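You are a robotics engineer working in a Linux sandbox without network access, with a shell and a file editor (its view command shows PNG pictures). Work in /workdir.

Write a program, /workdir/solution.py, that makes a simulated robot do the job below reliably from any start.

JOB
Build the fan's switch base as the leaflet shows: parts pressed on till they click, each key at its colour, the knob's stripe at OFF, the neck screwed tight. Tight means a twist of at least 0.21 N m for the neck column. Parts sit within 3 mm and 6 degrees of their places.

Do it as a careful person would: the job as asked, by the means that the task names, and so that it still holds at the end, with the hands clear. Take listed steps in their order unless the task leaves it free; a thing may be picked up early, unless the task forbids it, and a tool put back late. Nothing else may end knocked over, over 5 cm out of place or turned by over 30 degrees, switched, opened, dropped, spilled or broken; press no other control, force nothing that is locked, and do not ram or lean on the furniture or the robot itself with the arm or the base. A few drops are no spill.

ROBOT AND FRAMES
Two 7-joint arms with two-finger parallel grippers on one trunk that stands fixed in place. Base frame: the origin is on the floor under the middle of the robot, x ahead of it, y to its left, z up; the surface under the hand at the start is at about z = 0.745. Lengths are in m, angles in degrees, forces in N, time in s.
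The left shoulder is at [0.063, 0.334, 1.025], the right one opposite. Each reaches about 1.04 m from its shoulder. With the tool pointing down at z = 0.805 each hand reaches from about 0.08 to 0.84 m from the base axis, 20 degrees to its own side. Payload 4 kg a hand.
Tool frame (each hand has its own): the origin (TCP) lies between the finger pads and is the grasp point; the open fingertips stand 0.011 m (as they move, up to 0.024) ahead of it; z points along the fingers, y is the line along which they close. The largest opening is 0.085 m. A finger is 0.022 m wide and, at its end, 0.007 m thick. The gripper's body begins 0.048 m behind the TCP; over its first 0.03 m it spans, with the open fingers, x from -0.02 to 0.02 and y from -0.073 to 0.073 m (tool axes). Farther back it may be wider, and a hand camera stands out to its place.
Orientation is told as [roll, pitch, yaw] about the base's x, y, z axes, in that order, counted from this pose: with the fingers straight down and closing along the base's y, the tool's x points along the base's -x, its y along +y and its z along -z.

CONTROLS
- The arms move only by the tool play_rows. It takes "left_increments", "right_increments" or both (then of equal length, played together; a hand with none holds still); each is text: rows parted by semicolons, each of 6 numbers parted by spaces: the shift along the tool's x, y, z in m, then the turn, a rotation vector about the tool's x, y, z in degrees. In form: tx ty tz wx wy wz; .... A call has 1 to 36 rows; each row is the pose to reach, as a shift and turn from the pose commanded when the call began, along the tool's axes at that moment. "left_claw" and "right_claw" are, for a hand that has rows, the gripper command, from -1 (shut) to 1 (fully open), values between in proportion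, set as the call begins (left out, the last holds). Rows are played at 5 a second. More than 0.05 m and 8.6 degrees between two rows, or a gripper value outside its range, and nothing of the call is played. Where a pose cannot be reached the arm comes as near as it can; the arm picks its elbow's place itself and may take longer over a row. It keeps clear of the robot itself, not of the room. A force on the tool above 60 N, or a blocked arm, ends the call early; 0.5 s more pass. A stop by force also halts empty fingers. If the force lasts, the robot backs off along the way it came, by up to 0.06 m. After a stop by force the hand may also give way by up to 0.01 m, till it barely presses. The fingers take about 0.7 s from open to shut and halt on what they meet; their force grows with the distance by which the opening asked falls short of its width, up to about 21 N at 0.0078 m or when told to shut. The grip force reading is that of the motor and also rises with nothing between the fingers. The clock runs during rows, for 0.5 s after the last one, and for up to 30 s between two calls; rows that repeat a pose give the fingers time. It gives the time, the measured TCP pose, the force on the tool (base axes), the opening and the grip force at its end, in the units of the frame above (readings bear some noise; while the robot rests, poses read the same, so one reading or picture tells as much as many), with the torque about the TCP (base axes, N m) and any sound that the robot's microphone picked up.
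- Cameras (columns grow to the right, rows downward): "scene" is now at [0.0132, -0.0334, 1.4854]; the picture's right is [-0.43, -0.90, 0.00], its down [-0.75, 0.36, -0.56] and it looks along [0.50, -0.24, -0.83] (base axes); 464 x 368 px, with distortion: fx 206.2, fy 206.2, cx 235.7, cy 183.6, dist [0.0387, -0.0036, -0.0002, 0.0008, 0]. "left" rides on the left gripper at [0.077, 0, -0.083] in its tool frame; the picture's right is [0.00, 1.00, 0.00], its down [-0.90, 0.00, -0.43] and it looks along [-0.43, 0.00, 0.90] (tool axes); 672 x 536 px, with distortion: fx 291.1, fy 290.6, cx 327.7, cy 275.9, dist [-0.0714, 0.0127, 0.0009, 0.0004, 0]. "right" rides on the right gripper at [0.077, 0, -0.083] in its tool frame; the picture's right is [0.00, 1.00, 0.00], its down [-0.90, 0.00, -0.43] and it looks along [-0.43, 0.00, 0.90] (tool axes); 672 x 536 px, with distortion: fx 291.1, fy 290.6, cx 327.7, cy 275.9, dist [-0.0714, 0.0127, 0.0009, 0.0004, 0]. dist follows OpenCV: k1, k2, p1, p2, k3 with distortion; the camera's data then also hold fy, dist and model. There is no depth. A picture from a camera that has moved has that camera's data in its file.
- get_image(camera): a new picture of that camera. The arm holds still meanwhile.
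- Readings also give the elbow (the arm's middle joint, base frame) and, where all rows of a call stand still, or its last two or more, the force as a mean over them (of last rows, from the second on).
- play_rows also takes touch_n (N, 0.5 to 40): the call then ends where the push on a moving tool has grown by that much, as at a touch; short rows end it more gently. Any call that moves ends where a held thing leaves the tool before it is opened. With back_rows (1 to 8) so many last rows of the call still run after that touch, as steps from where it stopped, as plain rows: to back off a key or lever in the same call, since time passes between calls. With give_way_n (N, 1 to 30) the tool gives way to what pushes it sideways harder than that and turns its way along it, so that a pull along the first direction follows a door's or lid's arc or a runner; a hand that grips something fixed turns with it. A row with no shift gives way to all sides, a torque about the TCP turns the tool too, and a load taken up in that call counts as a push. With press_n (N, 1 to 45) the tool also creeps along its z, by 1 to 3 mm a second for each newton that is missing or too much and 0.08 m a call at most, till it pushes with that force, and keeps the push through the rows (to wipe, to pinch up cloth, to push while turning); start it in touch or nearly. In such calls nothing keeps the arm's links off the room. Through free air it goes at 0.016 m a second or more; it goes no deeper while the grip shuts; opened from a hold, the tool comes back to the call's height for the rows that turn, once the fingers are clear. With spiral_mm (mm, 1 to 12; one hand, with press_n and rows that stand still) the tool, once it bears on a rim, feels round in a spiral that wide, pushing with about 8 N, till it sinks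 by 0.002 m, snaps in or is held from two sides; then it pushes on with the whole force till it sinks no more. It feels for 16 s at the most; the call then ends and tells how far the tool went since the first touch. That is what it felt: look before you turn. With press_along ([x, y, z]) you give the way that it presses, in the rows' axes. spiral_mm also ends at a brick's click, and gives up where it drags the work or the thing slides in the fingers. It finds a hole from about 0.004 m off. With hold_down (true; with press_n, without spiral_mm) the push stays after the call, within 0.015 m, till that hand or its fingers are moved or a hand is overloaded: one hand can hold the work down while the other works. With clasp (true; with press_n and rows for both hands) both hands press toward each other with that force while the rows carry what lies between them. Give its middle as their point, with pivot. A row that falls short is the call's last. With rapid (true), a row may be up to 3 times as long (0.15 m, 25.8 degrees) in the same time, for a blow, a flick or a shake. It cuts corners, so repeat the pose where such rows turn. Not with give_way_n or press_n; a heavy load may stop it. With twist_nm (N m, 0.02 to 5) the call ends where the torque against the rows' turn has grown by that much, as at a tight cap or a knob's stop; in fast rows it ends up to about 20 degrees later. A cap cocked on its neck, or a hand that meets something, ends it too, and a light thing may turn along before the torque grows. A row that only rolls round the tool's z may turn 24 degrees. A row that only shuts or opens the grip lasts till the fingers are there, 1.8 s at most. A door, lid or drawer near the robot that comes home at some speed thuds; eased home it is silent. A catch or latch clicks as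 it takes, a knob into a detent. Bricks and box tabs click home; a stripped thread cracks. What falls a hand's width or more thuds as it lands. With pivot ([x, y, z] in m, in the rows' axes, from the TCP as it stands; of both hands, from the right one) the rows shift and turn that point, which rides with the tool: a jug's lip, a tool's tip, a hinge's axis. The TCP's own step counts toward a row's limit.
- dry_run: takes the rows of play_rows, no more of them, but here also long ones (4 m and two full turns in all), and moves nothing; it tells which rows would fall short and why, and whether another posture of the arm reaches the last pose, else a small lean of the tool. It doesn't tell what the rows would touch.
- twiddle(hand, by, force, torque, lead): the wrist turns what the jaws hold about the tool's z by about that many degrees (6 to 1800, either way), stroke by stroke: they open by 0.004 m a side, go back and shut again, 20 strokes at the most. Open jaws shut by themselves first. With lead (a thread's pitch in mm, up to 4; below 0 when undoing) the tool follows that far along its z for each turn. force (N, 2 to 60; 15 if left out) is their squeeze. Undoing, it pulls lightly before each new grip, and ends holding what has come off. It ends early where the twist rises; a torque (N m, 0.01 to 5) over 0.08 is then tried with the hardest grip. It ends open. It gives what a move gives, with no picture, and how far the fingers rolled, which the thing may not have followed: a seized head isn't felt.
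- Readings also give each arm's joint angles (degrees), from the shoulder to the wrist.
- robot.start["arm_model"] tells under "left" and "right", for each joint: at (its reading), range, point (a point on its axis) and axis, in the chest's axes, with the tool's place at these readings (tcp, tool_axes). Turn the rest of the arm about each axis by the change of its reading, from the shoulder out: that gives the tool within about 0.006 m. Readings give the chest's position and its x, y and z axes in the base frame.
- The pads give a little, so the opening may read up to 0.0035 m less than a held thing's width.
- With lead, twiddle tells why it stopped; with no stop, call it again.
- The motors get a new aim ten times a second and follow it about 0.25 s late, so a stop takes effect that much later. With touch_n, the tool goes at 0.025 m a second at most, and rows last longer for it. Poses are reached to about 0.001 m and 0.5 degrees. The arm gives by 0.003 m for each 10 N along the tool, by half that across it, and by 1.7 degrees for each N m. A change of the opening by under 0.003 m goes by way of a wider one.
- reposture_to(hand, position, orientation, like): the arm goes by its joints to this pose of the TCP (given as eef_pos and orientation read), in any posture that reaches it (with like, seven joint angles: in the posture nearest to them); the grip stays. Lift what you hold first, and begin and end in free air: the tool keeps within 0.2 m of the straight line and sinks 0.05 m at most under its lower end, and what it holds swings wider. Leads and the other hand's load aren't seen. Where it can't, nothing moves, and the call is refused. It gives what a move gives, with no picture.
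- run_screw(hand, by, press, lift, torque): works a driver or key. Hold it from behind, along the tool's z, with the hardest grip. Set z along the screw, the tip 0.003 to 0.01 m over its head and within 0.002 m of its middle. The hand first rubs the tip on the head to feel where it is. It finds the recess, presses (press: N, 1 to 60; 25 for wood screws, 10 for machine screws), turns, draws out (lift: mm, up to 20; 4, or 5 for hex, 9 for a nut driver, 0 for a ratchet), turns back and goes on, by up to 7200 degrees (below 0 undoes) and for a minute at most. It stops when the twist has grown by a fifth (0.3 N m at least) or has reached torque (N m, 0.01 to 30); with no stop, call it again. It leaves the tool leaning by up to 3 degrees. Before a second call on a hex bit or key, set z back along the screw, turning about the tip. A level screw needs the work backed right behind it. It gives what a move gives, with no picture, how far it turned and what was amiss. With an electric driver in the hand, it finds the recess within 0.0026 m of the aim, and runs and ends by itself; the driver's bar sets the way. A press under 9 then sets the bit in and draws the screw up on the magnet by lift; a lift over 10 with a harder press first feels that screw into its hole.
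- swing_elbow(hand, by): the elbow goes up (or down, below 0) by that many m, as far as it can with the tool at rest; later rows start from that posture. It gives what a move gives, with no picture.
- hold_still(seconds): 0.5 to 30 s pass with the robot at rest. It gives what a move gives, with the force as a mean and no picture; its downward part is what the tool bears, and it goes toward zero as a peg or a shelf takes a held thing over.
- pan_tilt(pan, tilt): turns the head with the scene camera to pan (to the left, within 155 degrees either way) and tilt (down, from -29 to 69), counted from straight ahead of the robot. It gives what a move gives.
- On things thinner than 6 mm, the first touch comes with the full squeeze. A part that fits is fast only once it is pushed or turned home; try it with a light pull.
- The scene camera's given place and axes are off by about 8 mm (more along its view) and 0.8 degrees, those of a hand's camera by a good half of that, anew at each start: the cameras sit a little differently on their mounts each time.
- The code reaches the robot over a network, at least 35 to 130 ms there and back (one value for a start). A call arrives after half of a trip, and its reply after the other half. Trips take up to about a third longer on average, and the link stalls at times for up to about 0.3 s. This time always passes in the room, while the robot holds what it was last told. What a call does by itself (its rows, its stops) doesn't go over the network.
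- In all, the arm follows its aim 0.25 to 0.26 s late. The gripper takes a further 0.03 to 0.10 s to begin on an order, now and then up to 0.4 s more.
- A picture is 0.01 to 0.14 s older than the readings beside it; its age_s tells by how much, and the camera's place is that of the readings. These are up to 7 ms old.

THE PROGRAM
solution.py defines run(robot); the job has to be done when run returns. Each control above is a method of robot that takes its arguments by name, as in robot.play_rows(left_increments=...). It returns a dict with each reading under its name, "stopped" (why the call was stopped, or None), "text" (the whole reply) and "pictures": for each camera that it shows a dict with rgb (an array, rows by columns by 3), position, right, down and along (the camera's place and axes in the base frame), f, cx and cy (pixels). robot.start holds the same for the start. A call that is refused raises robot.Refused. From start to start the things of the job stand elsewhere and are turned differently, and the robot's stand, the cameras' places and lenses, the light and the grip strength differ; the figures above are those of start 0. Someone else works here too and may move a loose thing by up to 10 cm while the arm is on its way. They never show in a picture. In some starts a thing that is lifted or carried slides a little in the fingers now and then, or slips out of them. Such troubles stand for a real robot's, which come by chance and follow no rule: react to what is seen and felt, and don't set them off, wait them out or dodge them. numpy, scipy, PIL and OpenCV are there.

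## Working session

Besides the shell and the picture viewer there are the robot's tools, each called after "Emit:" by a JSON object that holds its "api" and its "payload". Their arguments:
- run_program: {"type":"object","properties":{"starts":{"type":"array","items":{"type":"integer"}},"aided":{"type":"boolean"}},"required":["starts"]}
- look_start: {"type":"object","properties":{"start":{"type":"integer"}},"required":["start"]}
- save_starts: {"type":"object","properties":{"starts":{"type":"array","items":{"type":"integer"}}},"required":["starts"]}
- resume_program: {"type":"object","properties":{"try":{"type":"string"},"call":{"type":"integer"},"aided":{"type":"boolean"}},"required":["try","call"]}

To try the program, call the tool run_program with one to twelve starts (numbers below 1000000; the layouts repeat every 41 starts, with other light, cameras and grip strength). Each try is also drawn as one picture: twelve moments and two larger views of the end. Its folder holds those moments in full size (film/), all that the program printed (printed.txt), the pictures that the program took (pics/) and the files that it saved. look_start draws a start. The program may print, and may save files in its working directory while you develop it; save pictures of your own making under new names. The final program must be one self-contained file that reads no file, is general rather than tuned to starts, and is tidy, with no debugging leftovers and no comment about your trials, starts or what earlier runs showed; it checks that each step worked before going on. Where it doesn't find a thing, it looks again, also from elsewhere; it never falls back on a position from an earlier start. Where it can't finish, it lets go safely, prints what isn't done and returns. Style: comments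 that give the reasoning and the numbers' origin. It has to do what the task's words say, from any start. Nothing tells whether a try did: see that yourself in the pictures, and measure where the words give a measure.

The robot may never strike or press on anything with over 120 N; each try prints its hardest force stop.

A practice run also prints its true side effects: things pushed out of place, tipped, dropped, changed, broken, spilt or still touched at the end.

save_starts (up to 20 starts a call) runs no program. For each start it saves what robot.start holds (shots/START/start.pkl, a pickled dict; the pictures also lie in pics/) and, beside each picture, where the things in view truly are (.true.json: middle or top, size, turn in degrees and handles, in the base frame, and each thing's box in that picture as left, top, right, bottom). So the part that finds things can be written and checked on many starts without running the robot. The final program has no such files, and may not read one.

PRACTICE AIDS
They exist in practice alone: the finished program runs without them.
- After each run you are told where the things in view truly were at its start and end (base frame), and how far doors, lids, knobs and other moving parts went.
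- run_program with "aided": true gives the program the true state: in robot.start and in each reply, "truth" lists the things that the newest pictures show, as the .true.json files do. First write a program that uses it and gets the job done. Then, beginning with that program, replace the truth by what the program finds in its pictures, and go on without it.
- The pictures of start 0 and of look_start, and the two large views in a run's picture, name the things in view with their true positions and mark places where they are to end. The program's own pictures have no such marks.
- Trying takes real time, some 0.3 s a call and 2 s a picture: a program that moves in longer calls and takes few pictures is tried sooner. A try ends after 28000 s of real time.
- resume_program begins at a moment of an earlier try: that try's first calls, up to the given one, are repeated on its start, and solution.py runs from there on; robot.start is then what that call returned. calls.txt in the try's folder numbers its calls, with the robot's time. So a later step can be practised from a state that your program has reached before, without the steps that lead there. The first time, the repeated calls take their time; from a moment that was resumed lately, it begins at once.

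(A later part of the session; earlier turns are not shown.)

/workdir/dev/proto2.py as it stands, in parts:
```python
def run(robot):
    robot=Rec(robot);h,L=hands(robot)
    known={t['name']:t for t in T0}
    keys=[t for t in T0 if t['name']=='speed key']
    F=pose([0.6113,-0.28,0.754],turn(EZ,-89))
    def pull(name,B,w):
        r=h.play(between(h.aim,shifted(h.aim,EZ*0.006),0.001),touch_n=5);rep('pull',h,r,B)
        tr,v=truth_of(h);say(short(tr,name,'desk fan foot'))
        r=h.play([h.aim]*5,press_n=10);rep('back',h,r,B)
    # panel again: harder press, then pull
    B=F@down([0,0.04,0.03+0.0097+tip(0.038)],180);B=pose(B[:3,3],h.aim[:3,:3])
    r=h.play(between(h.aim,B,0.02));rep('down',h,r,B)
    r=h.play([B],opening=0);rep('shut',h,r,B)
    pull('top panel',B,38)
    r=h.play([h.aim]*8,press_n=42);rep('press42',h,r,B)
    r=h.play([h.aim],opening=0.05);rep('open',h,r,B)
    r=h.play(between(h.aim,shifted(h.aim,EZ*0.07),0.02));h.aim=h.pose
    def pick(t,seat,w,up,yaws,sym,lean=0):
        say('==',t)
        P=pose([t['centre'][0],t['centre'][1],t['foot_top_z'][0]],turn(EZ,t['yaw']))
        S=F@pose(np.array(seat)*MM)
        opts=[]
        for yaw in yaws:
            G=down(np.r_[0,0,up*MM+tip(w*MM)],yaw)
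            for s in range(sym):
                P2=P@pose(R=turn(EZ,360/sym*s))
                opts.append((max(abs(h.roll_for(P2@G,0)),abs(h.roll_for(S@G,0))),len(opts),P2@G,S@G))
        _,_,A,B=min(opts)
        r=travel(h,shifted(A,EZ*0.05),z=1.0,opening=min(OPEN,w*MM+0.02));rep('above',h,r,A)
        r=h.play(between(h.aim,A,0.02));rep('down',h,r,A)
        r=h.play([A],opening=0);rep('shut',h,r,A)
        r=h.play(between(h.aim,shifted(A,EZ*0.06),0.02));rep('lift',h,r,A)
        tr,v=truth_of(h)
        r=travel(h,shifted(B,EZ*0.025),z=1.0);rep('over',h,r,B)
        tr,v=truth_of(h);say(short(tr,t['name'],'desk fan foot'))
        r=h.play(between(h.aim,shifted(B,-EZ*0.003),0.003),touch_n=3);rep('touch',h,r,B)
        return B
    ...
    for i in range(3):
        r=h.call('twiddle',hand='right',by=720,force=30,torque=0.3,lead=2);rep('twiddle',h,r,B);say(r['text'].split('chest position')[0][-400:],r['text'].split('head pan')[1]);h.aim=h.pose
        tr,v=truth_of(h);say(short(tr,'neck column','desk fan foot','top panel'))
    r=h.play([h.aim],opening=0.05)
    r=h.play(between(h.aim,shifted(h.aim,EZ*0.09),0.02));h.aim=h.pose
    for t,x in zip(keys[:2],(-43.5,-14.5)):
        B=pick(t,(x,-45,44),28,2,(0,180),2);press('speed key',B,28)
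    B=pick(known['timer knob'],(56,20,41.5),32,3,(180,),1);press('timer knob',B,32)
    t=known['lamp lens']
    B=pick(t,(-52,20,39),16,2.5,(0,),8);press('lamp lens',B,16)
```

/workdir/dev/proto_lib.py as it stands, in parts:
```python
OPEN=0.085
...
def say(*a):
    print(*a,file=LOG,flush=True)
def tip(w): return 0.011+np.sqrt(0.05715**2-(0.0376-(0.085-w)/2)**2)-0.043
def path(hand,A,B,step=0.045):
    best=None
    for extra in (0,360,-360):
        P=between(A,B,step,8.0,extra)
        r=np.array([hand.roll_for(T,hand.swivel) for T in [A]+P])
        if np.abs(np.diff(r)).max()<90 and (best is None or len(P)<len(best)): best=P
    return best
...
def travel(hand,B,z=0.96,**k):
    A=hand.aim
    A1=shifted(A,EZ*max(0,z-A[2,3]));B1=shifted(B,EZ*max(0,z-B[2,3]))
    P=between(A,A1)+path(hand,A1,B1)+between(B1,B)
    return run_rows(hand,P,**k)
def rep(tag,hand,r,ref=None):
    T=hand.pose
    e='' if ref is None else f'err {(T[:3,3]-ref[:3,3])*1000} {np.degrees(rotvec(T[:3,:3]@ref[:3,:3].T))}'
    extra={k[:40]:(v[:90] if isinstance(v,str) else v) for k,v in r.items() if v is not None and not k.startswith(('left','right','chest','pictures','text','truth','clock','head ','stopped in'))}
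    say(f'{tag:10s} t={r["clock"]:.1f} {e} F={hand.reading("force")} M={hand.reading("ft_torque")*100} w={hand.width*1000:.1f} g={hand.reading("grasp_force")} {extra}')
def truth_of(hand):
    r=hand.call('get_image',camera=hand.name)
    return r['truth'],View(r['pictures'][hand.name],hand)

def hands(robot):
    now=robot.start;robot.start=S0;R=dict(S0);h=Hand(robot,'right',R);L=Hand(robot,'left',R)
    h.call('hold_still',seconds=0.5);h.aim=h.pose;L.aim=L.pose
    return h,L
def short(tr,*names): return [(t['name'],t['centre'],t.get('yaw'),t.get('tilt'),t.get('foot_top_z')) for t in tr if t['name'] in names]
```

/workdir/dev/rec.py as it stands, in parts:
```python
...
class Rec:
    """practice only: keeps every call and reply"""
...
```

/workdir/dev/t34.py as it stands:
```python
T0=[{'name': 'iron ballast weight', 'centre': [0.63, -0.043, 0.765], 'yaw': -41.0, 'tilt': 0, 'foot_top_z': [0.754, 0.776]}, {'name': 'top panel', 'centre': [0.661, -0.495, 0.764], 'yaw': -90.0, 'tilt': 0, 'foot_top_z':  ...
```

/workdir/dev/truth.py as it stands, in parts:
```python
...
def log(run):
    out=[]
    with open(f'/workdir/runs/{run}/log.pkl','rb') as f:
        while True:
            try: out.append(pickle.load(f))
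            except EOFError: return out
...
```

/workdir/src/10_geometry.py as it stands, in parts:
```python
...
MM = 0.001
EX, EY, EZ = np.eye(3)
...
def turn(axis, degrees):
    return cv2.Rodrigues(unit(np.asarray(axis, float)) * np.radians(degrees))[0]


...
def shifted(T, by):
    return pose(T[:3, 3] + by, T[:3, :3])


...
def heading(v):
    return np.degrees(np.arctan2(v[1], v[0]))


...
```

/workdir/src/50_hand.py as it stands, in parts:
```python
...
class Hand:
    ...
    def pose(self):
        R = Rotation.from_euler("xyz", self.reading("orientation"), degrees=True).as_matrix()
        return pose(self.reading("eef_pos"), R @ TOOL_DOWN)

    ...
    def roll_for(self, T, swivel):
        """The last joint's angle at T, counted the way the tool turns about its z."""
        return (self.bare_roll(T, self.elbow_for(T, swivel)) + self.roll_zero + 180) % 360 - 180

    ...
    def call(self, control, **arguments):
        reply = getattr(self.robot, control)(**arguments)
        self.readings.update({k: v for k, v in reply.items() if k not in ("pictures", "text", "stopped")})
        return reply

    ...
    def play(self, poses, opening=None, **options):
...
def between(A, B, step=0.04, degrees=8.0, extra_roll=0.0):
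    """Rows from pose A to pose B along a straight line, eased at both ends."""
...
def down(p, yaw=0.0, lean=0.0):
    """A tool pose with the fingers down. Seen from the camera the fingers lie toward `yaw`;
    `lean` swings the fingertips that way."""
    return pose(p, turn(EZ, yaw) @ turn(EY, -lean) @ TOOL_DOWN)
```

Emit:
{"api": "resume_program", "payload": {"try": "009_start34", "call": 82, "aided": true}}

```text
start 34: the program crashed; ended at 194 s after 11 calls; force stops 0; side effects: none; picture: runs/010_start34/film.png
truly, at the start (base frame, m): iron ballast weight middle [0.63, -0.043, 0.765], turned -41.0 degrees; top panel middle [0.661, -0.495, 0.764], turned -90.0 degrees; capacitor middle [0.736, -0.358, 0.766], turned 3.0 degrees; key switch block middle [0.504, 0.051, 0.774], turned 152.0 degrees; clockwork timer middle [0.43, -0.117, 0.765], turned -75.0 degrees; neck column middle [0.666, 0.065, 0.796], turned 121.0 degrees; speed key middle [0.531, -0.583, 0.761], turned -141.0 degrees; speed key middle [0.552, -0.398, 0.761], turned 160.0 degrees; speed key middle [0.395, -0.657, 0.752], turned 18.0 degrees; speed key middle [0.478, -0.439, 0.761], turned 78.0 degrees; timer knob middle [0.549, -0.146, 0.762], turned -72.0 degrees; lamp lens middle [0.733, 0.031, 0.761], turned -130.0 degrees; desk fan foot middle [0.613, -0.28, 0.785], turned -90.0 degrees; switch parts board middle [0.613, -0.28, 0.749], turned -90.0 degrees; yellow t-shirt middle [0.561, 0.258, 0.777], its own corners (two of the hem, then the upper outer ends) [[0.54, 0.315, 0.746], [0.587, 0.265, 0.746], [0.551, 0.152, 0.749], [0.525, 0.23, 0.746]], the middle of its top edge [0.528, 0.243, 0.804], 18% lying open
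truly, at the end (base frame, m): iron ballast weight middle [0.637, -0.234, 0.775], turned -89.0 degrees; top panel middle [0.611, -0.28, 0.794], turned -89.0 degrees; capacitor middle [0.609, -0.28, 0.776], turned 90.0 degrees; key switch block middle [0.569, -0.28, 0.785], turned -89.0 degrees; clockwork timer middle [0.632, -0.331, 0.784], turned -89.0 degrees; neck column middle [0.666, 0.065, 0.796], turned 120.0 degrees; speed key middle [0.531, -0.583, 0.761], turned -141.0 degrees; speed key middle [0.552, -0.398, 0.761], turned 160.0 degrees; speed key middle [0.395, -0.657, 0.752], turned 18.0 degrees; speed key middle [0.478, -0.439, 0.761], turned 78.0 degrees; timer knob middle [0.549, -0.146, 0.762], turned -72.0 degrees; lamp lens middle [0.733, 0.031, 0.761], turned -130.0 degrees; desk fan foot middle [0.611, -0.28, 0.785], turned -89.0 degrees; switch parts board middle [0.613, -0.28, 0.749], turned -90.0 degrees; yellow t-shirt middle [0.561, 0.258, 0.777], its own corners (two of the hem, then the upper outer ends) [[0.54, 0.315, 0.746], [0.587, 0.265, 0.746], [0.551, 0.152, 0.749], [0.525, 0.23, 0.746]], the middle of its top edge [0.528, 0.243, 0.804], 18% lying open; green shorts middle [0.851, 0.214, 0.776], its own corners (two of the hem, then the upper outer ends) [[0.888, 0.183, 0.746], [0.925, 0.28, 0.747], [0.734, 0.28, 0.747], [0.809, 0.161, 0.747]], the middle of its top edge [0.75, 0.128, 0.746], 22% lying open
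Traceback (most recent call last):
  File "solution.py", line 489, in run
    B=pick(known['neck column'],(0,40,51),28,28,(90,),8)
  File "solution.py", line 469, in pick
    r=travel(h,shifted(A,EZ*0.05),z=1.0,opening=min(OPEN,w*MM+0.02));rep('above',h,r,A)
  File "solution.py", line 424, in travel
    return run_rows(hand,P,**k)
  File "solution.py", line 417, in run_rows
    r=hand.play(P[i:i+20],**k)
  File "solution.py", line 365, in play
    reply = self.call("play_rows", **options)
  File "solution.py", line 352, in call
    reply = getattr(self.robot, control)(**arguments)
  File "solution.py", line 399, in call
    t=_time.time();out=getattr(s.r,n)(**k);s.n+=1
                       ~~~~~~~~~~~~~~^^^^^
Refused: row 1 steps farther than a row can; nothing moved
```

```bash
cd /workdir; cat runs/010_start34/steps.txt | cut -c1-400; python - <<'E'
import sys; sys.path.insert(0,'dev')
from truth import *
L=log('010_start34')
print(L[-1][2]['text'])
E
```

```text
down       t=178.0 err [ 1.2 -0.4  0.7] [-0.   0.1 -0. ] F=[ 0.2  0.1 -1. ] M=[1. 2. 1.] w=44.5 g=0.1 {}
shut       t=179.4 err [ 0.8 -0.3  1.1] [-0.1  0.2 -0. ] F=[-3.1 -0.7  0.5] M=[-5. -6.  0.] w=37.8 g=22.5 {}
pull       t=181.6 err [0.1 1.1 6.5] [-0.1  0.1 -0. ] F=[ 0.2 -0.5 -1.9] M=[-3. -1.  1.] w=37.8 g=22.8 {}
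[('top panel', [0.611, -0.279, 0.8], -89.0, 0, [0.789, 0.811]), ('desk fan foot', [0.611, -0.28, 0.785], -89.0, 0, [0.754, 0.816])]
back       t=183.2 err [0.7 0.6 1.1] [-0.   0.1 -0. ] F=[-2.3 -1.3 11.2] M=[ 3. 12.  1.] w=37.8 g=22.8 {}
press42    t=185.3 err [ 0.6  0.8 -1.6] [ 0.2 -0.7 -0.1] F=[-15.   -1.4  42.7] M=[ 2. 29. -1.] w=37.8 g=22.6 {}
open       t=187.2 err [ 0.6  0.3 -1.5] [ 0.2 -0.7 -0.1] F=[-0.3 -0.1  0.8] M=[ 0.  2. -4.] w=50.3 g=0.0 {}
== {'name': 'neck column', 'centre': [0.666, 0.065, 0.796], 'yaw': 121.0, 'tilt': 0, 'foot_top_z': [0.754, 0.838]}
clock: 193.6
left_eef_pos: [0.3478, 0.3301, 1.0805]
left_orientation: [0.0, 0.0, 0.0]
left_force: [-0.4, -0.7, 0.4]
left_ft_torque: [0.01, -0.02, 0.02]
left_width: 0.085
left_grasp_force: 0.1
left_joint angles: [47.5, -5.7, 43.6, 104.1, 4.0, 80.0, 175.2]
left_elbow: [0.0404, 0.3613, 1.4443]
right_eef_pos: [0.6614, -0.0168, 0.999]
right_orientation: [0.3, 0.1, -177.6]
right_force: [-0.2, -0.2, 0.1]
right_ft_torque: [-0.04, -0.02, 0.01]
right_width: 0.048
right_grasp_force: 0.0
right_joint angles: [27.7, 66.2, 9.3, 2.2, -8.8, 111.6, -24.8]
right_elbow: [0.4059, -0.1577, 1.1945]
right hand out of reach, approached as far as the arm can: row 18 (row 18: joint 4 at its end (1 is at the shoulder); short by 0.007 m and 2.0 degrees)
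right joints allow a turn about the tool's z of: [150.0, -200.0]
chest position: [0.0001, 0.0, 1.0248]
chest axes: [[1.0, 0.0, 0.0], [0.0, 1.0, 0.0], [0.0, 0.0, 1.0]]
head pan, tilt: [-28.9, 56.1]
```

```bash
cd /workdir; python - <<'E'
s=open('dev/proto2.py').read()
a=s.index("    # panel again");b=s.index("    def pick(")
s=s[:a]+'''    def stage(t,w,up,to):
        c=np.array([t['centre'][0],t['centre'][1],t['foot_top_z'][0]])
        az=heading(c-h.shoulder)
        def G(p,az): 
            T=down(p,az+180,-20);return shifted(T,EZ*(up*MM+0.004)-T[:3,2]*0.02)
        A=G(c,az);back=-A[:3,2]
        r=travel(h,shifted(A,back*0.07),z=0.93,opening=w*MM+0.025);rep('above',h,r,A)
        r=h.play(between(h.aim,A,0.02));r=h.play([A],opening=0);rep('shut',h,r,A)
        B=shifted(A,np.array(to)-c)
        r=travel(h,shifted(B,EZ*0.01),z=0.88);r=h.play(between(h.aim,shifted(B,-EZ*0.003),0.003),touch_n=2);rep('set',h,r,B)
        r=h.play([h.aim],opening=w*MM+0.025);r=h.play(between(h.aim,shifted(h.aim,back*0.08),0.03))
        tr,v=truth_of(h);return [u for u in tr if u['name']==t['name']][0]
'''+s[b:]
s=s.replace("B=pick(known['neck column'],","B=pick(stage(known['neck column'],28,45,(0.53,-0.03,0.754)),")
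s=s.replace("t=known['lamp lens']","t=stage(known['lamp lens'],16,3,(0.55,-0.03,0.754))").replace("z=1.0","z=0.96")
open('dev/proto2.py','w').write(s)
E
cat src/00_head.py src/10_geometry.py src/30_view.py src/50_hand.py dev/rec.py dev/proto_lib.py dev/t34.py dev/s34.py dev/proto2.py > solution.py
```

```text
(no output)
```

Emit:
{"api": "resume_program", "payload": {"try": "009_start34", "call": 82, "aided": true}}

```text
start 34: the program crashed; ended at 390 s after 54 calls; force stops 0; side effects: none; picture: runs/011_start34/film.png
truly, at the start (base frame, m): iron ballast weight middle [0.63, -0.043, 0.765], turned -41.0 degrees; top panel middle [0.661, -0.495, 0.764], turned -90.0 degrees; capacitor middle [0.736, -0.358, 0.766], turned 3.0 degrees; key switch block middle [0.504, 0.051, 0.774], turned 152.0 degrees; clockwork timer middle [0.43, -0.117, 0.765], turned -75.0 degrees; neck column middle [0.666, 0.065, 0.796], turned 121.0 degrees; speed key middle [0.531, -0.583, 0.761], turned -141.0 degrees; speed key middle [0.552, -0.398, 0.761], turned 160.0 degrees; speed key middle [0.395, -0.657, 0.752], turned 18.0 degrees; speed key middle [0.478, -0.439, 0.761], turned 78.0 degrees; timer knob middle [0.549, -0.146, 0.762], turned -72.0 degrees; lamp lens middle [0.733, 0.031, 0.761], turned -130.0 degrees; desk fan foot middle [0.613, -0.28, 0.785], turned -90.0 degrees; switch parts board middle [0.613, -0.28, 0.749], turned -90.0 degrees; yellow t-shirt middle [0.561, 0.258, 0.777], its own corners (two of the hem, then the upper outer ends) [[0.54, 0.315, 0.746], [0.587, 0.265, 0.746], [0.551, 0.152, 0.749], [0.525, 0.23, 0.746]], the middle of its top edge [0.528, 0.243, 0.804], 18% lying open
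truly, at the end (base frame, m): top panel middle [0.611, -0.281, 0.794], turned -89.0 degrees; key switch block middle [0.569, -0.281, 0.784], turned -89.0 degrees; clockwork timer middle [0.632, -0.333, 0.784], turned -89.0 degrees; neck column middle [0.651, -0.28, 0.847], turned -101.0 degrees; speed key middle [0.565, -0.237, 0.805], turned -89.0 degrees; speed key middle [0.555, -0.387, 0.761], turned 160.0 degrees; speed key middle [0.478, -0.439, 0.761], turned 78.0 degrees; timer knob middle [0.549, -0.146, 0.762], turned -72.0 degrees; desk fan foot middle [0.611, -0.281, 0.785], turned -89.0 degrees; switch parts board middle [0.613, -0.28, 0.749], turned -90.0 degrees; switch base leaflet middle [0.872, -0.303, 0.878], turned -88.0 degrees; yellow t-shirt middle [0.561, 0.258, 0.777], its own corners (two of the hem, then the upper outer ends) [[0.54, 0.315, 0.746], [0.587, 0.265, 0.746], [0.551, 0.152, 0.749], [0.525, 0.23, 0.746]], the middle of its top edge [0.528, 0.243, 0.804], 18% lying open
Traceback (most recent call last):
  File "solution.py", line 501, in run
    B=pick(t,(x,-45,44),28,2,(0,180),2);press('speed key',B,28)
  File "solution.py", line 480, in pick
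    r=h.play(between(h.aim,shifted(B,-EZ*0.003),0.003),touch_n=3);rep('touch',h,r,B)
  File "solution.py", line 365, in play
    reply = self.call("play_rows", **options)
  File "solution.py", line 352, in call
    reply = getattr(self.robot, control)(**arguments)
  File "solution.py", line 399, in call
    t=_time.time();out=getattr(s.r,n)(**k);s.n+=1
                       ~~~~~~~~~~~~~~^^^^^
Refused: the rows must be a list of 1 to 36 entries
```

```bash
cd /workdir; cat runs/011_start34/steps.txt | cut -c1-420 | grep -v "^right_\|^left_\|^$"
```

```text
above      t=182.3 err [-20.7 -12.9  65.7] [-0.2 -0.2  0. ] F=[ 0.7 -1.3 -0.1] M=[0. 1. 1.] w=53.7 g=0.1 {}
shut       t=185.0 err [0.9 1.4 0.7] [-0.2 -0.2  0. ] F=[ 0.2 -0.5  0.7] M=[2. 4. 0.] w=28.7 g=22.6 {}
set        t=189.6 err [0.4 0.7 0.6] [ 0.2 -0.1  0. ] F=[0.2 0.6 0.4] M=[ 3. -1.  2.] w=28.7 g=22.8 {'stopped': 'stopped in row 6 (right hand): the force on the tool changed by as much as was asked; the '}
== {'name': 'neck column', 'centre': [0.529, -0.03, 0.796], 'size': [0.032, 0.032, 0.084], 'yaw': 121.0, 'tilt': 0, 'foot_top_z': [0.754, 0.838]}
above      t=195.0 err [ 0.4  0.8 49.5] [-0.3  0.1 -0.1] F=[-0.5 -0.8  0.3] M=[ 2. -3.  2.] w=47.8 g=0.1 {}
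down       t=196.3 err [-1.2  0.9 -2.4] [-0.3  0.1 -0.1] F=[0.1 0.2 1.1] M=[-2. -2. -2.] w=47.8 g=0.1 {}
shut       t=197.5 err [-0.9  0.7 -1.6] [-0.2 -0.  -0.1] F=[ 0.5 -0.6  0.9] M=[-6.  0.  0.] w=30.8 g=22.6 {}
lift       t=199.0 err [-0.5 -0.1 59.8] [-0.2 -0.  -0.1] F=[ 0.2 -0.8 -1. ] M=[-1.  2. -1.] w=30.8 g=22.8 {}
over       t=205.6 err [-0.7  0.  25. ] [-0.2 -0.1 -0.3] F=[-0.2 -0.5 -1.3] M=[ 7. -1.  2.] w=30.8 g=22.7 {}
[('neck column', [0.65, -0.279, 0.874], -90.0, 0, [0.831, 0.916]), ('desk fan foot', [0.611, -0.28, 0.785], -89.0, 0, [0.754, 0.816])]
touch      t=208.2 err [ 0.3 -0.1  4.4] [-0.2 -0.1 -0.4] F=[1.1 0.2 0.5] M=[ 4. -1.  0.] w=30.8 g=22.4 {'stopped': 'stopped in row 10 (right hand): the force on the tool changed by as much as was asked; the'}
spiral     t=225.4 err [ 0.1 -1.1  4.4] [-0.4  0.2  1.1] F=[-2.5 -2.   5.6] M=[ 4.  0. -1.] w=30.8 g=22.7 {'the right tool went since the first touc': [-0.0002, -0.0012, -0.0002]}
twiddle    t=275.9 err [-0.5 -1.   2. ] [  -0.9   -0.2 -179.1] F=[-0.1 -0.1  0.4] M=[ 0.  0. -3.] w=45.3 g=0.0 {'fingers rolled': 720.0, 'strokes': 5}
-5.7, 43.5, 104.1, 4.0, 80.0, 175.3]
 , tilt: [-28.9, 56.1]
fingers rolled: 720.0
strokes: 5
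[('top panel', [0.611, -0.281, 0.794], -89.0, 0, [0.784, 0.805]), ('neck column', [0.651, -0.281, 0.85], -88.0, 0, [0.808, 0.892]), ('desk fan foot', [0.611, -0.281, 0.785], -89.0, 0, [0.754, 0.816])]
twiddle    t=327.9 err [ 0.  -0.9 -0.7] [-0.4  0.7  0.9] F=[0.4 0.2 0.2] M=[-1.  1.  1.] w=45.0 g=0.1 {'fingers rolled': 720.0, 'strokes': 5}
7, 43.4, 104.1, 4.0, 80.0, 175.3]
 , tilt: [-28.9, 56.1]
fingers rolled: 720.0
strokes: 5
[('top panel', [0.611, -0.281, 0.794], -89.0, 0, [0.784, 0.805]), ('neck column', [0.651, -0.28, 0.847], -88.0, 0, [0.805, 0.889]), ('desk fan foot', [0.611, -0.281, 0.785], -89.0, 0, [0.754, 0.816])]
twiddle    t=350.1 err [-0.4 -0.8 -0.8] [  0.7   0.8 168.5] F=[-0.2  0.9  0.1] M=[ 0. -4. -2.] w=45.7 g=0.0 {'stopped': 'the twist at the wrist rose to the torque asked for', 'fingers rolled': 11.0, 'strokes': 2}
-5.7, 43.4, 104.1, 4.0, 80.0, 175.3]
 , tilt: [-28.9, 56.1]
fingers rolled: 11.0
strokes: 2
stopped: the twist at the wrist rose to the torque asked for
[('top panel', [0.611, -0.281, 0.794], -89.0, 0, [0.784, 0.805]), ('neck column', [0.651, -0.28, 0.847], -101.0, 0, [0.805, 0.889]), ('desk fan foot', [0.611, -0.281, 0.785], -89.0, 0, [0.754, 0.816])]
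== {'name': 'speed key', 'centre': [0.531, -0.583, 0.761], 'yaw': -141.0, 'tilt': 0, 'foot_top_z': [0.754, 0.768]}
above      t=356.7 err [-2.6  1.1 48.7] [-0.2  0.2  0.1] F=[ 0.1 -0.5 -0.7] M=[1. 4. 3.] w=47.5 g=0.1 {}
down       t=358.0 err [-0.9  0.1 -0.6] [-0.2  0.2  0.1] F=[ 0.1 -0.3 -0.3] M=[ 0.  1. -2.] w=47.5 g=0.1 {}
shut       t=359.2 err [-0.9  0.2 -0.6] [-0.2  0.2  0.1] F=[ 0.2  0.1 -0.6] M=[-4.  3. -1.] w=28.1 g=22.9 {}
lift       t=360.7 err [-0.9  0.5 60.1] [-0.3  0.2  0.1] F=[-0.2 -0.3  0.3] M=[ 2. -2. -3.] w=28.1 g=23.1 {}
over       t=364.8 err [ 0.6  0.2 24.6] [-0.1 -0.  -0.2] F=[0.1 0.2 0.3] M=[ 2.  1. -1.] w=28.1 g=21.9 {}
[('speed key', [0.566, -0.236, 0.831], -89.0, 0, [0.824, 0.838]), ('speed key', [0.552, -0.398, 0.761], 160.0, 0, [0.754, 0.768]), ('speed key', [0.395, -0.657, 0.752], 18.0, 0, [0.745, 0.759]), ('speed key', [0.478, -0.439, 0.761], 78.0, 0, [0.754, 0.768]), ('desk fan foot', [0.611, -0.281, 0.785], -89.0, 0, [0.754, 0.816])]
touch      t=367.6 err [-0.2 -1.   0.1] [-0.1 -0.  -0.2] F=[-0.2 -0.6  0.7] M=[ 1. -3.  1.] w=28.1 g=22.6 {'stopped': 'stopped in row 11 (right hand): the force on the tool changed by as much as was asked; the'}
press6     t=369.2 err [ 0.3 -0.9 -0.1] [-0.1 -0.1 -0.2] F=[-0.4  0.2  6.2] M=[-3.  4.  0.] w=28.1 g=23.0 {}
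press9     t=370.7 err [ 0.5 -0.9 -0.2] [-0.1 -0.1 -0.2] F=[-3.2 -1.4  8.3] M=[-4.  5.  2.] w=28.1 g=22.4 {}
press12    t=372.3 err [ 0.5 -0.9 -1.2] [-0.3 -0.1 -0.2] F=[-3.6 -1.1 13.8] M=[-11.  13.  -4.] w=28.1 g=22.6 {'heard': 'snap, pop'}
pull       t=374.4 err [ 0.2 -0.8 -1. ] [-0.3 -0.2 -0.2] F=[ 0.4 -0.3  1. ] M=[-9. -8.  1.] w=28.1 g=22.7 {}
[('speed key', [0.566, -0.237, 0.805], -89.0, 0, [0.798, 0.812]), ('speed key', [0.552, -0.398, 0.761], 160.0, 0, [0.754, 0.768]), ('speed key', [0.395, -0.657, 0.752], 18.0, 0, [0.745, 0.759]), ('speed key', [0.478, -0.439, 0.761], 78.0, 0, [0.754, 0.768]), ('desk fan foot', [0.611, -0.281, 0.785], -89.0, 0, [0.754, 0.816])]
back       t=376.1 err [ 0.2 -0.7 -1.1] [-0.3 -0.3 -0.2] F=[-0.3 -1.8  9.6] M=[-10.  -1.   0.] w=28.1 g=23.3 {}
open       t=377.6 err [ 0.5 -1.  -1.3] [-0.4 -0.2 -0.2] F=[-0.5  0.3  0.4] M=[-2.  2. -1.] w=34.5 g=0.0 {}
up         t=379.2 err [ 1.5 -1.3 63.8] [-0.1 -0.  -0.1] F=[-1.  -1.2  0. ] M=[ 0. -1.  1.] w=34.5 g=0.0 {}
[('speed key', [0.565, -0.237, 0.805], -89.0, 0, [0.798, 0.812]), ('speed key', [0.552, -0.398, 0.761], 160.0, 0, [0.754, 0.768]), ('speed key', [0.395, -0.657, 0.752], 18.0, 0, [0.745, 0.759]), ('speed key', [0.478, -0.439, 0.761], 78.0, 0, [0.754, 0.768]), ('desk fan foot', [0.611, -0.281, 0.785], -89.0, 0, [0.754, 0.816])]
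== {'name': 'speed key', 'centre': [0.552, -0.398, 0.761], 'yaw': 160.0, 'tilt': 0, 'foot_top_z': [0.754, 0.768]}
above      t=385.0 err [-0.3  1.5 49.2] [0.2 0.  0.1] F=[-1.1 -0.7 -0.1] M=[-1.  4. -2.] w=48.2 g=0.1 {}
down       t=386.3 err [-0.9 -3.1  2.7] [ 0.5 -0.3 -0.1] F=[-0.8 -6.2  5.7] M=[24. -3. -3.] w=52.5 g=0.0 {}
shut       t=387.5 err [-1.6 -1.1  3.5] [-0.2 -0.2 -0.2] F=[-1.2 -3.3  8.1] M=[-13.   3.  -2.] w=19.6 g=14.3 {}
lift       t=388.6 err [-1.7  1.7 12.8] [ 0.1 -0.1 -0.1] F=[-0.5  0.   0.5] M=[2. 3. 1.] w=0.0 g=18.5 {'stopped': 'stopped in row 3 (right hand): the held thing left the tool; the commanded pose is now the'}
  STOP stopped in row 2 (right hand): the held thing left the tool; the commanded pose is now the measured one
over       t=389.5 err [ -15.3 -130.2  -24.5] [   0.5   -0.3 -111.1] F=[ 0.2 -0.4  3.8] M=[ 0.  3. -2.] w=0.0 g=18.1 {'stopped': 'stopped in row 2 (right hand): the held thing left the tool; the commanded pose is now the'}
[('speed key', [0.565, -0.237, 0.805], -89.0, 0, [0.798, 0.812]), ('speed key', [0.555, -0.387, 0.761], 160.0, 0, [0.754, 0.768]), ('speed key', [0.478, -0.439, 0.761], 78.0, 0, [0.754, 0.768]), ('desk fan foot', [0.611, -0.281, 0.785], -89.0, 0, [0.754, 0.816])]
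```

View /workdir/runs/011_start34/film.png

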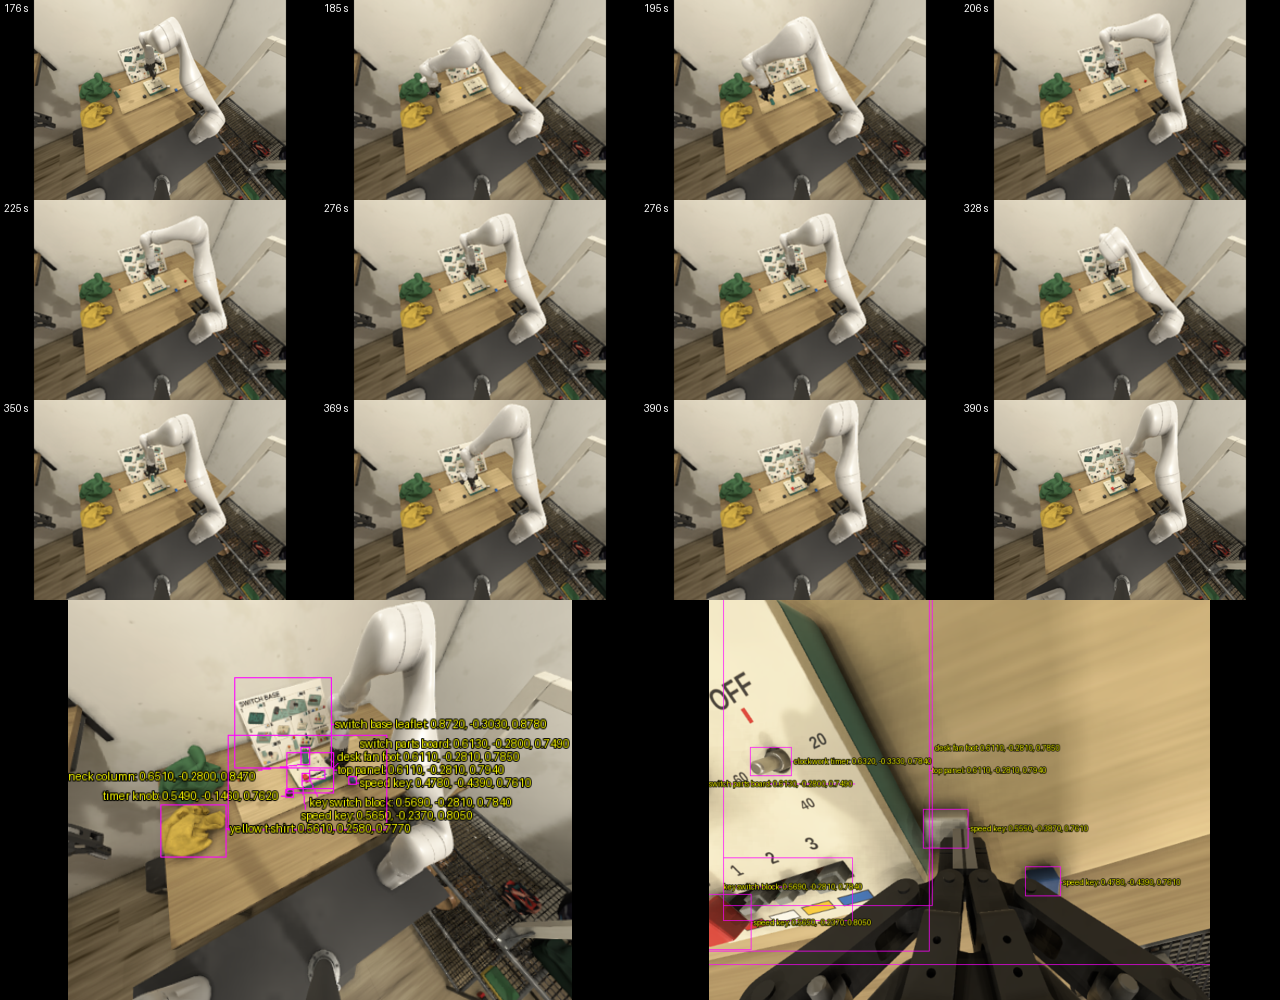

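```bash
cd /workdir
python - <<'E'
import sys; sys.path.insert(0,'dev')
from truth import *
for i,(n,k,r,t) in enumerate(log('011_start34')):
    if 30<i<50: print(i,n,{a:b for a,b in k.items() if 'incr' not in a},r['clock'] if 'clock' in r else '',round(t,1))
for i,(n,k,r,t) in enumerate(log('009_start34')):
    if i<18: print(i,n,{a:b for a,b in k.items() if 'incr' not in a},r['clock'] if 'clock' in r else '',round(t,1))
E
grep -n "367\.\|369\." runs/011_start34/calls.txt; head -3 runs/011_start34/calls.txt
```

```text
31 play_rows {'right_claw': -1.0} 359.2 2.5
32 play_rows {} 360.7 4.2
33 get_image {'camera': 'right'}  1.9
34 play_rows {} 364.8 9.1
35 get_image {'camera': 'right'}  1.3
36 play_rows {'touch_n': 3} 367.6 10.6
37 play_rows {'press_n': 6} 369.2 8.3
38 play_rows {'press_n': 9} 370.7 7.8
39 play_rows {'press_n': 12} 372.3 8.0
40 play_rows {'touch_n': 5} 374.4 10.9
41 get_image {'camera': 'right'}  1.6
42 play_rows {'press_n': 10} 376.1 8.7
43 play_rows {'right_claw': -0.19999999999999996} 377.6 5.9
44 play_rows {} 379.2 2.5
45 get_image {'camera': 'right'}  1.3
46 play_rows {'right_claw': 0.12941176470588234} 383.8 7.7
47 play_rows {'right_claw': 0.12941176470588234} 385.0 1.7
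48 play_rows {} 386.3 3.5
49 play_rows {'right_claw': -1.0} 387.5 6.1
0 start {} 0.0 0
1 play_rows {} 2.9 3.7
2 get_image {'camera': 'scene'}  1.0
3 play_rows {'right_claw': 0.3176470588235296} 7.7 4.2
4 play_rows {'right_claw': 0.3176470588235296} 11.5 4.4
5 play_rows {} 12.8 2.4
6 play_rows {'right_claw': -1.0} 14.0 2.3
7 play_rows {} 15.3 2.5
8 get_image {'camera': 'right'}  1.9
9 play_rows {} 19.4 5.4
10 get_image {'camera': 'right'}  1.6
11 play_rows {} 20.4 1.6
12 play_rows {'touch_n': 4} 23.1 5.1
13 play_rows {'press_n': 8, 'spiral_mm': 3} 40.3 47.3
14 play_rows {'press_n': 12} 41.8 3.6
15 play_rows {'press_n': 20} 43.4 3.4
16 play_rows {'right_claw': -0.0117647058823529} 44.7 2.1
17 play_rows {} 46.3 1.4
118:118 367.6 s play_rows
119:119 369.2 s play_rows
1 2.9 s play_rows
2 2.9 s get_image
3 7.7 s play_rows
```

```bash
cd /workdir; cat > dev/proto3.py <<'E'
def run(robot):
    robot=Rec(robot);h,L=hands(robot)
    known={t['name']:t for t in T0}
    keys=[t for t in T0 if t['name']=='speed key']
    F=pose([0.6112,-0.2806,0.754],turn(EZ,-89))
    def pull(name,B):
        r=h.play(between(h.aim,shifted(h.aim,EZ*0.006),0.001),touch_n=3);rep('pull',h,r,B)
        tr,v=truth_of(h);say(short(tr,name)[:2])
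    def push(B,n):
        r=h.play(between(h.aim,shifted(h.aim,-EZ*0.016),0.0012),touch_n=n);rep(f'push{n}',h,r,B)
        return r
    def leave(name,w,B):
        r=h.play([h.aim],opening=w*MM+0.006);rep('open',h,r,B)
        r=h.play(between(h.aim,shifted(h.aim,EZ*0.07),0.02));rep('up',h,r,B);h.aim=h.pose
    def press(name,B,w):
        if h.pose[2,3]-B[2,3]>0.003:
            r=h.play([h.aim]*6,press_n=8,spiral_mm=3);rep('spiral8',h,r,B)
        for n in (8,14,22):
            r=push(B,n)
            if 'heard' in r: break
        pull(name,B);push(B,14);leave(name,w,B)
    def pick(t,seat,w,up,yaws,sym,only=None):
        say('==',t)
        P=pose([t['centre'][0],t['centre'][1],t['foot_top_z'][0]],turn(EZ,t['yaw']))
        S=F@pose(np.array(seat)*MM)
        opts=[]
        for yaw in yaws:
            G=down(np.r_[0,0,up*MM+tip(w*MM)],yaw)
            for s in range(sym):
                P2=P@pose(R=turn(EZ,360/sym*s))
                opts.append((max(abs(h.roll_for(P2@G,0)),abs(h.roll_for(S@G,0))),len(opts),P2@G,S@G))
        _,_,A,B=min(opts)
        r=travel(h,shifted(A,EZ*0.05),z=0.96,opening=min(OPEN,w*MM+0.02))
        r=h.play(between(h.aim,A,0.02));rep('down',h,r,A)
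        r=h.play([A],opening=0);rep('shut',h,r,A)
        r=travel(h,shifted(B,EZ*0.022),z=0.96);rep('over',h,r,B)
        tr,v=truth_of(h);say(short(tr,t['name'])[:2])
        r=h.play(between(h.aim,shifted(B,-EZ*0.003),0.003),touch_n=3);rep('touch',h,r,B)
        return B
    B=h.pose;press('speed key',B,28)
    B=pick(known['timer knob'],(56,20,41.5),32,3,(180,),1);press('timer knob',B,32)
    t=known['lamp lens'];c=np.array([t['centre'][0],t['centre'][1],0.754]);T=down(c,heading(c-h.shoulder)+180,-25);A=shifted(T,EZ*0.008-T[:3,2]*0.02);back=-A[:3,2]
    r=travel(h,shifted(A,back*0.07),z=0.94,opening=0.04)
    r=h.play(between(h.aim,A,0.02));r=h.play([A],opening=0);rep('shut',h,r,A)
    B=shifted(A,np.array((0.55,-0.03,0.754))-c)
    r=travel(h,shifted(B,EZ*0.01),z=0.85);r=h.play(between(h.aim,shifted(B,-EZ*0.003),0.003),touch_n=2);rep('set',h,r,B)
    r=h.play([h.aim],opening=0.04);r=h.play(between(h.aim,shifted(h.aim,back*0.08),0.03))
    tr,v=truth_of(h);t=[u for u in tr if u['name']==t['name']][0]
    B=pick(t,(-52,20,39),16,2.5,(0,),8);press('lamp lens',B,16)
    B=pick(keys[3],(-14.5,-45,44),28,2,(0,180),2)
    r=h.play([h.aim]*6,press_n=14);rep('press14',h,r,B);say(r['text'][-300:])
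    r=h.call('hold_still',seconds=0.5);rep('still',h,r,B)
    r=h.play([h.aim]*2);rep('zero',h,r,B)
    for i in range(3):
        r=h.play([shifted(h.aim,EZ*0.003)]*2);rep('+3',h,r,B)
    leave('speed key',28,B)
    travel(h,down([0.56,-0.28,0.95],180),z=0.96);tr,v=truth_of(h);say(tr)
E
cat src/00_head.py src/10_geometry.py src/30_view.py src/50_hand.py dev/rec.py dev/proto_lib.py dev/t34.py dev/s34.py dev/proto3.py > solution.py
```

```text
(no output)
```

Emit:
{"api": "resume_program", "payload": {"try": "011_start34", "call": 118, "aided": true}}

```text
start 34: the program ran to its end; ended at 494 s after 66 calls; force stops 0; side effects: none; picture: runs/012_start34/film.png
truly, at the start (base frame, m): iron ballast weight middle [0.63, -0.043, 0.765], turned -41.0 degrees; top panel middle [0.661, -0.495, 0.764], turned -90.0 degrees; capacitor middle [0.736, -0.358, 0.766], turned 3.0 degrees; key switch block middle [0.504, 0.051, 0.774], turned 152.0 degrees; clockwork timer middle [0.43, -0.117, 0.765], turned -75.0 degrees; neck column middle [0.666, 0.065, 0.796], turned 121.0 degrees; speed key middle [0.531, -0.583, 0.761], turned -141.0 degrees; speed key middle [0.552, -0.398, 0.761], turned 160.0 degrees; speed key middle [0.395, -0.657, 0.752], turned 18.0 degrees; speed key middle [0.478, -0.439, 0.761], turned 78.0 degrees; timer knob middle [0.549, -0.146, 0.762], turned -72.0 degrees; lamp lens middle [0.733, 0.031, 0.761], turned -130.0 degrees; desk fan foot middle [0.613, -0.28, 0.785], turned -90.0 degrees; switch parts board middle [0.613, -0.28, 0.749], turned -90.0 degrees; yellow t-shirt middle [0.561, 0.258, 0.777], its own corners (two of the hem, then the upper outer ends) [[0.54, 0.315, 0.746], [0.587, 0.265, 0.746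], [0.551, 0.152, 0.749], [0.525, 0.23, 0.746]], the middle of its top edge [0.528, 0.243, 0.804], 18% lying open
truly, at the end (base frame, m): top panel middle [0.612, -0.281, 0.794], turned -89.0 degrees; key switch block middle [0.569, -0.281, 0.785], turned -89.0 degrees; neck column middle [0.651, -0.28, 0.847], turned -101.0 degrees; speed key middle [0.566, -0.238, 0.805], turned -89.0 degrees; speed key middle [0.552, -0.398, 0.761], turned 160.0 degrees; speed key middle [0.395, -0.657, 0.752], turned 18.0 degrees; speed key middle [0.566, -0.266, 0.805], turned -89.0 degrees; timer knob middle [0.632, -0.336, 0.804], turned -89.0 degrees; lamp lens middle [0.631, -0.229, 0.801], turned -90.0 degrees; desk fan foot middle [0.611, -0.281, 0.785], turned -89.0 degrees; switch parts board middle [0.613, -0.28, 0.749], turned -90.0 degrees; switch base leaflet middle [0.872, -0.303, 0.878], turned -88.0 degrees; yellow t-shirt middle [0.561, 0.258, 0.777], its own corners (two of the hem, then the upper outer ends) [[0.54, 0.315, 0.746], [0.587, 0.265, 0.746], [0.551, 0.152, 0.749], [0.525, 0.23, 0.746]], the middle of its top edge [0.528, 0.243, 0.804], 18% lying open
```

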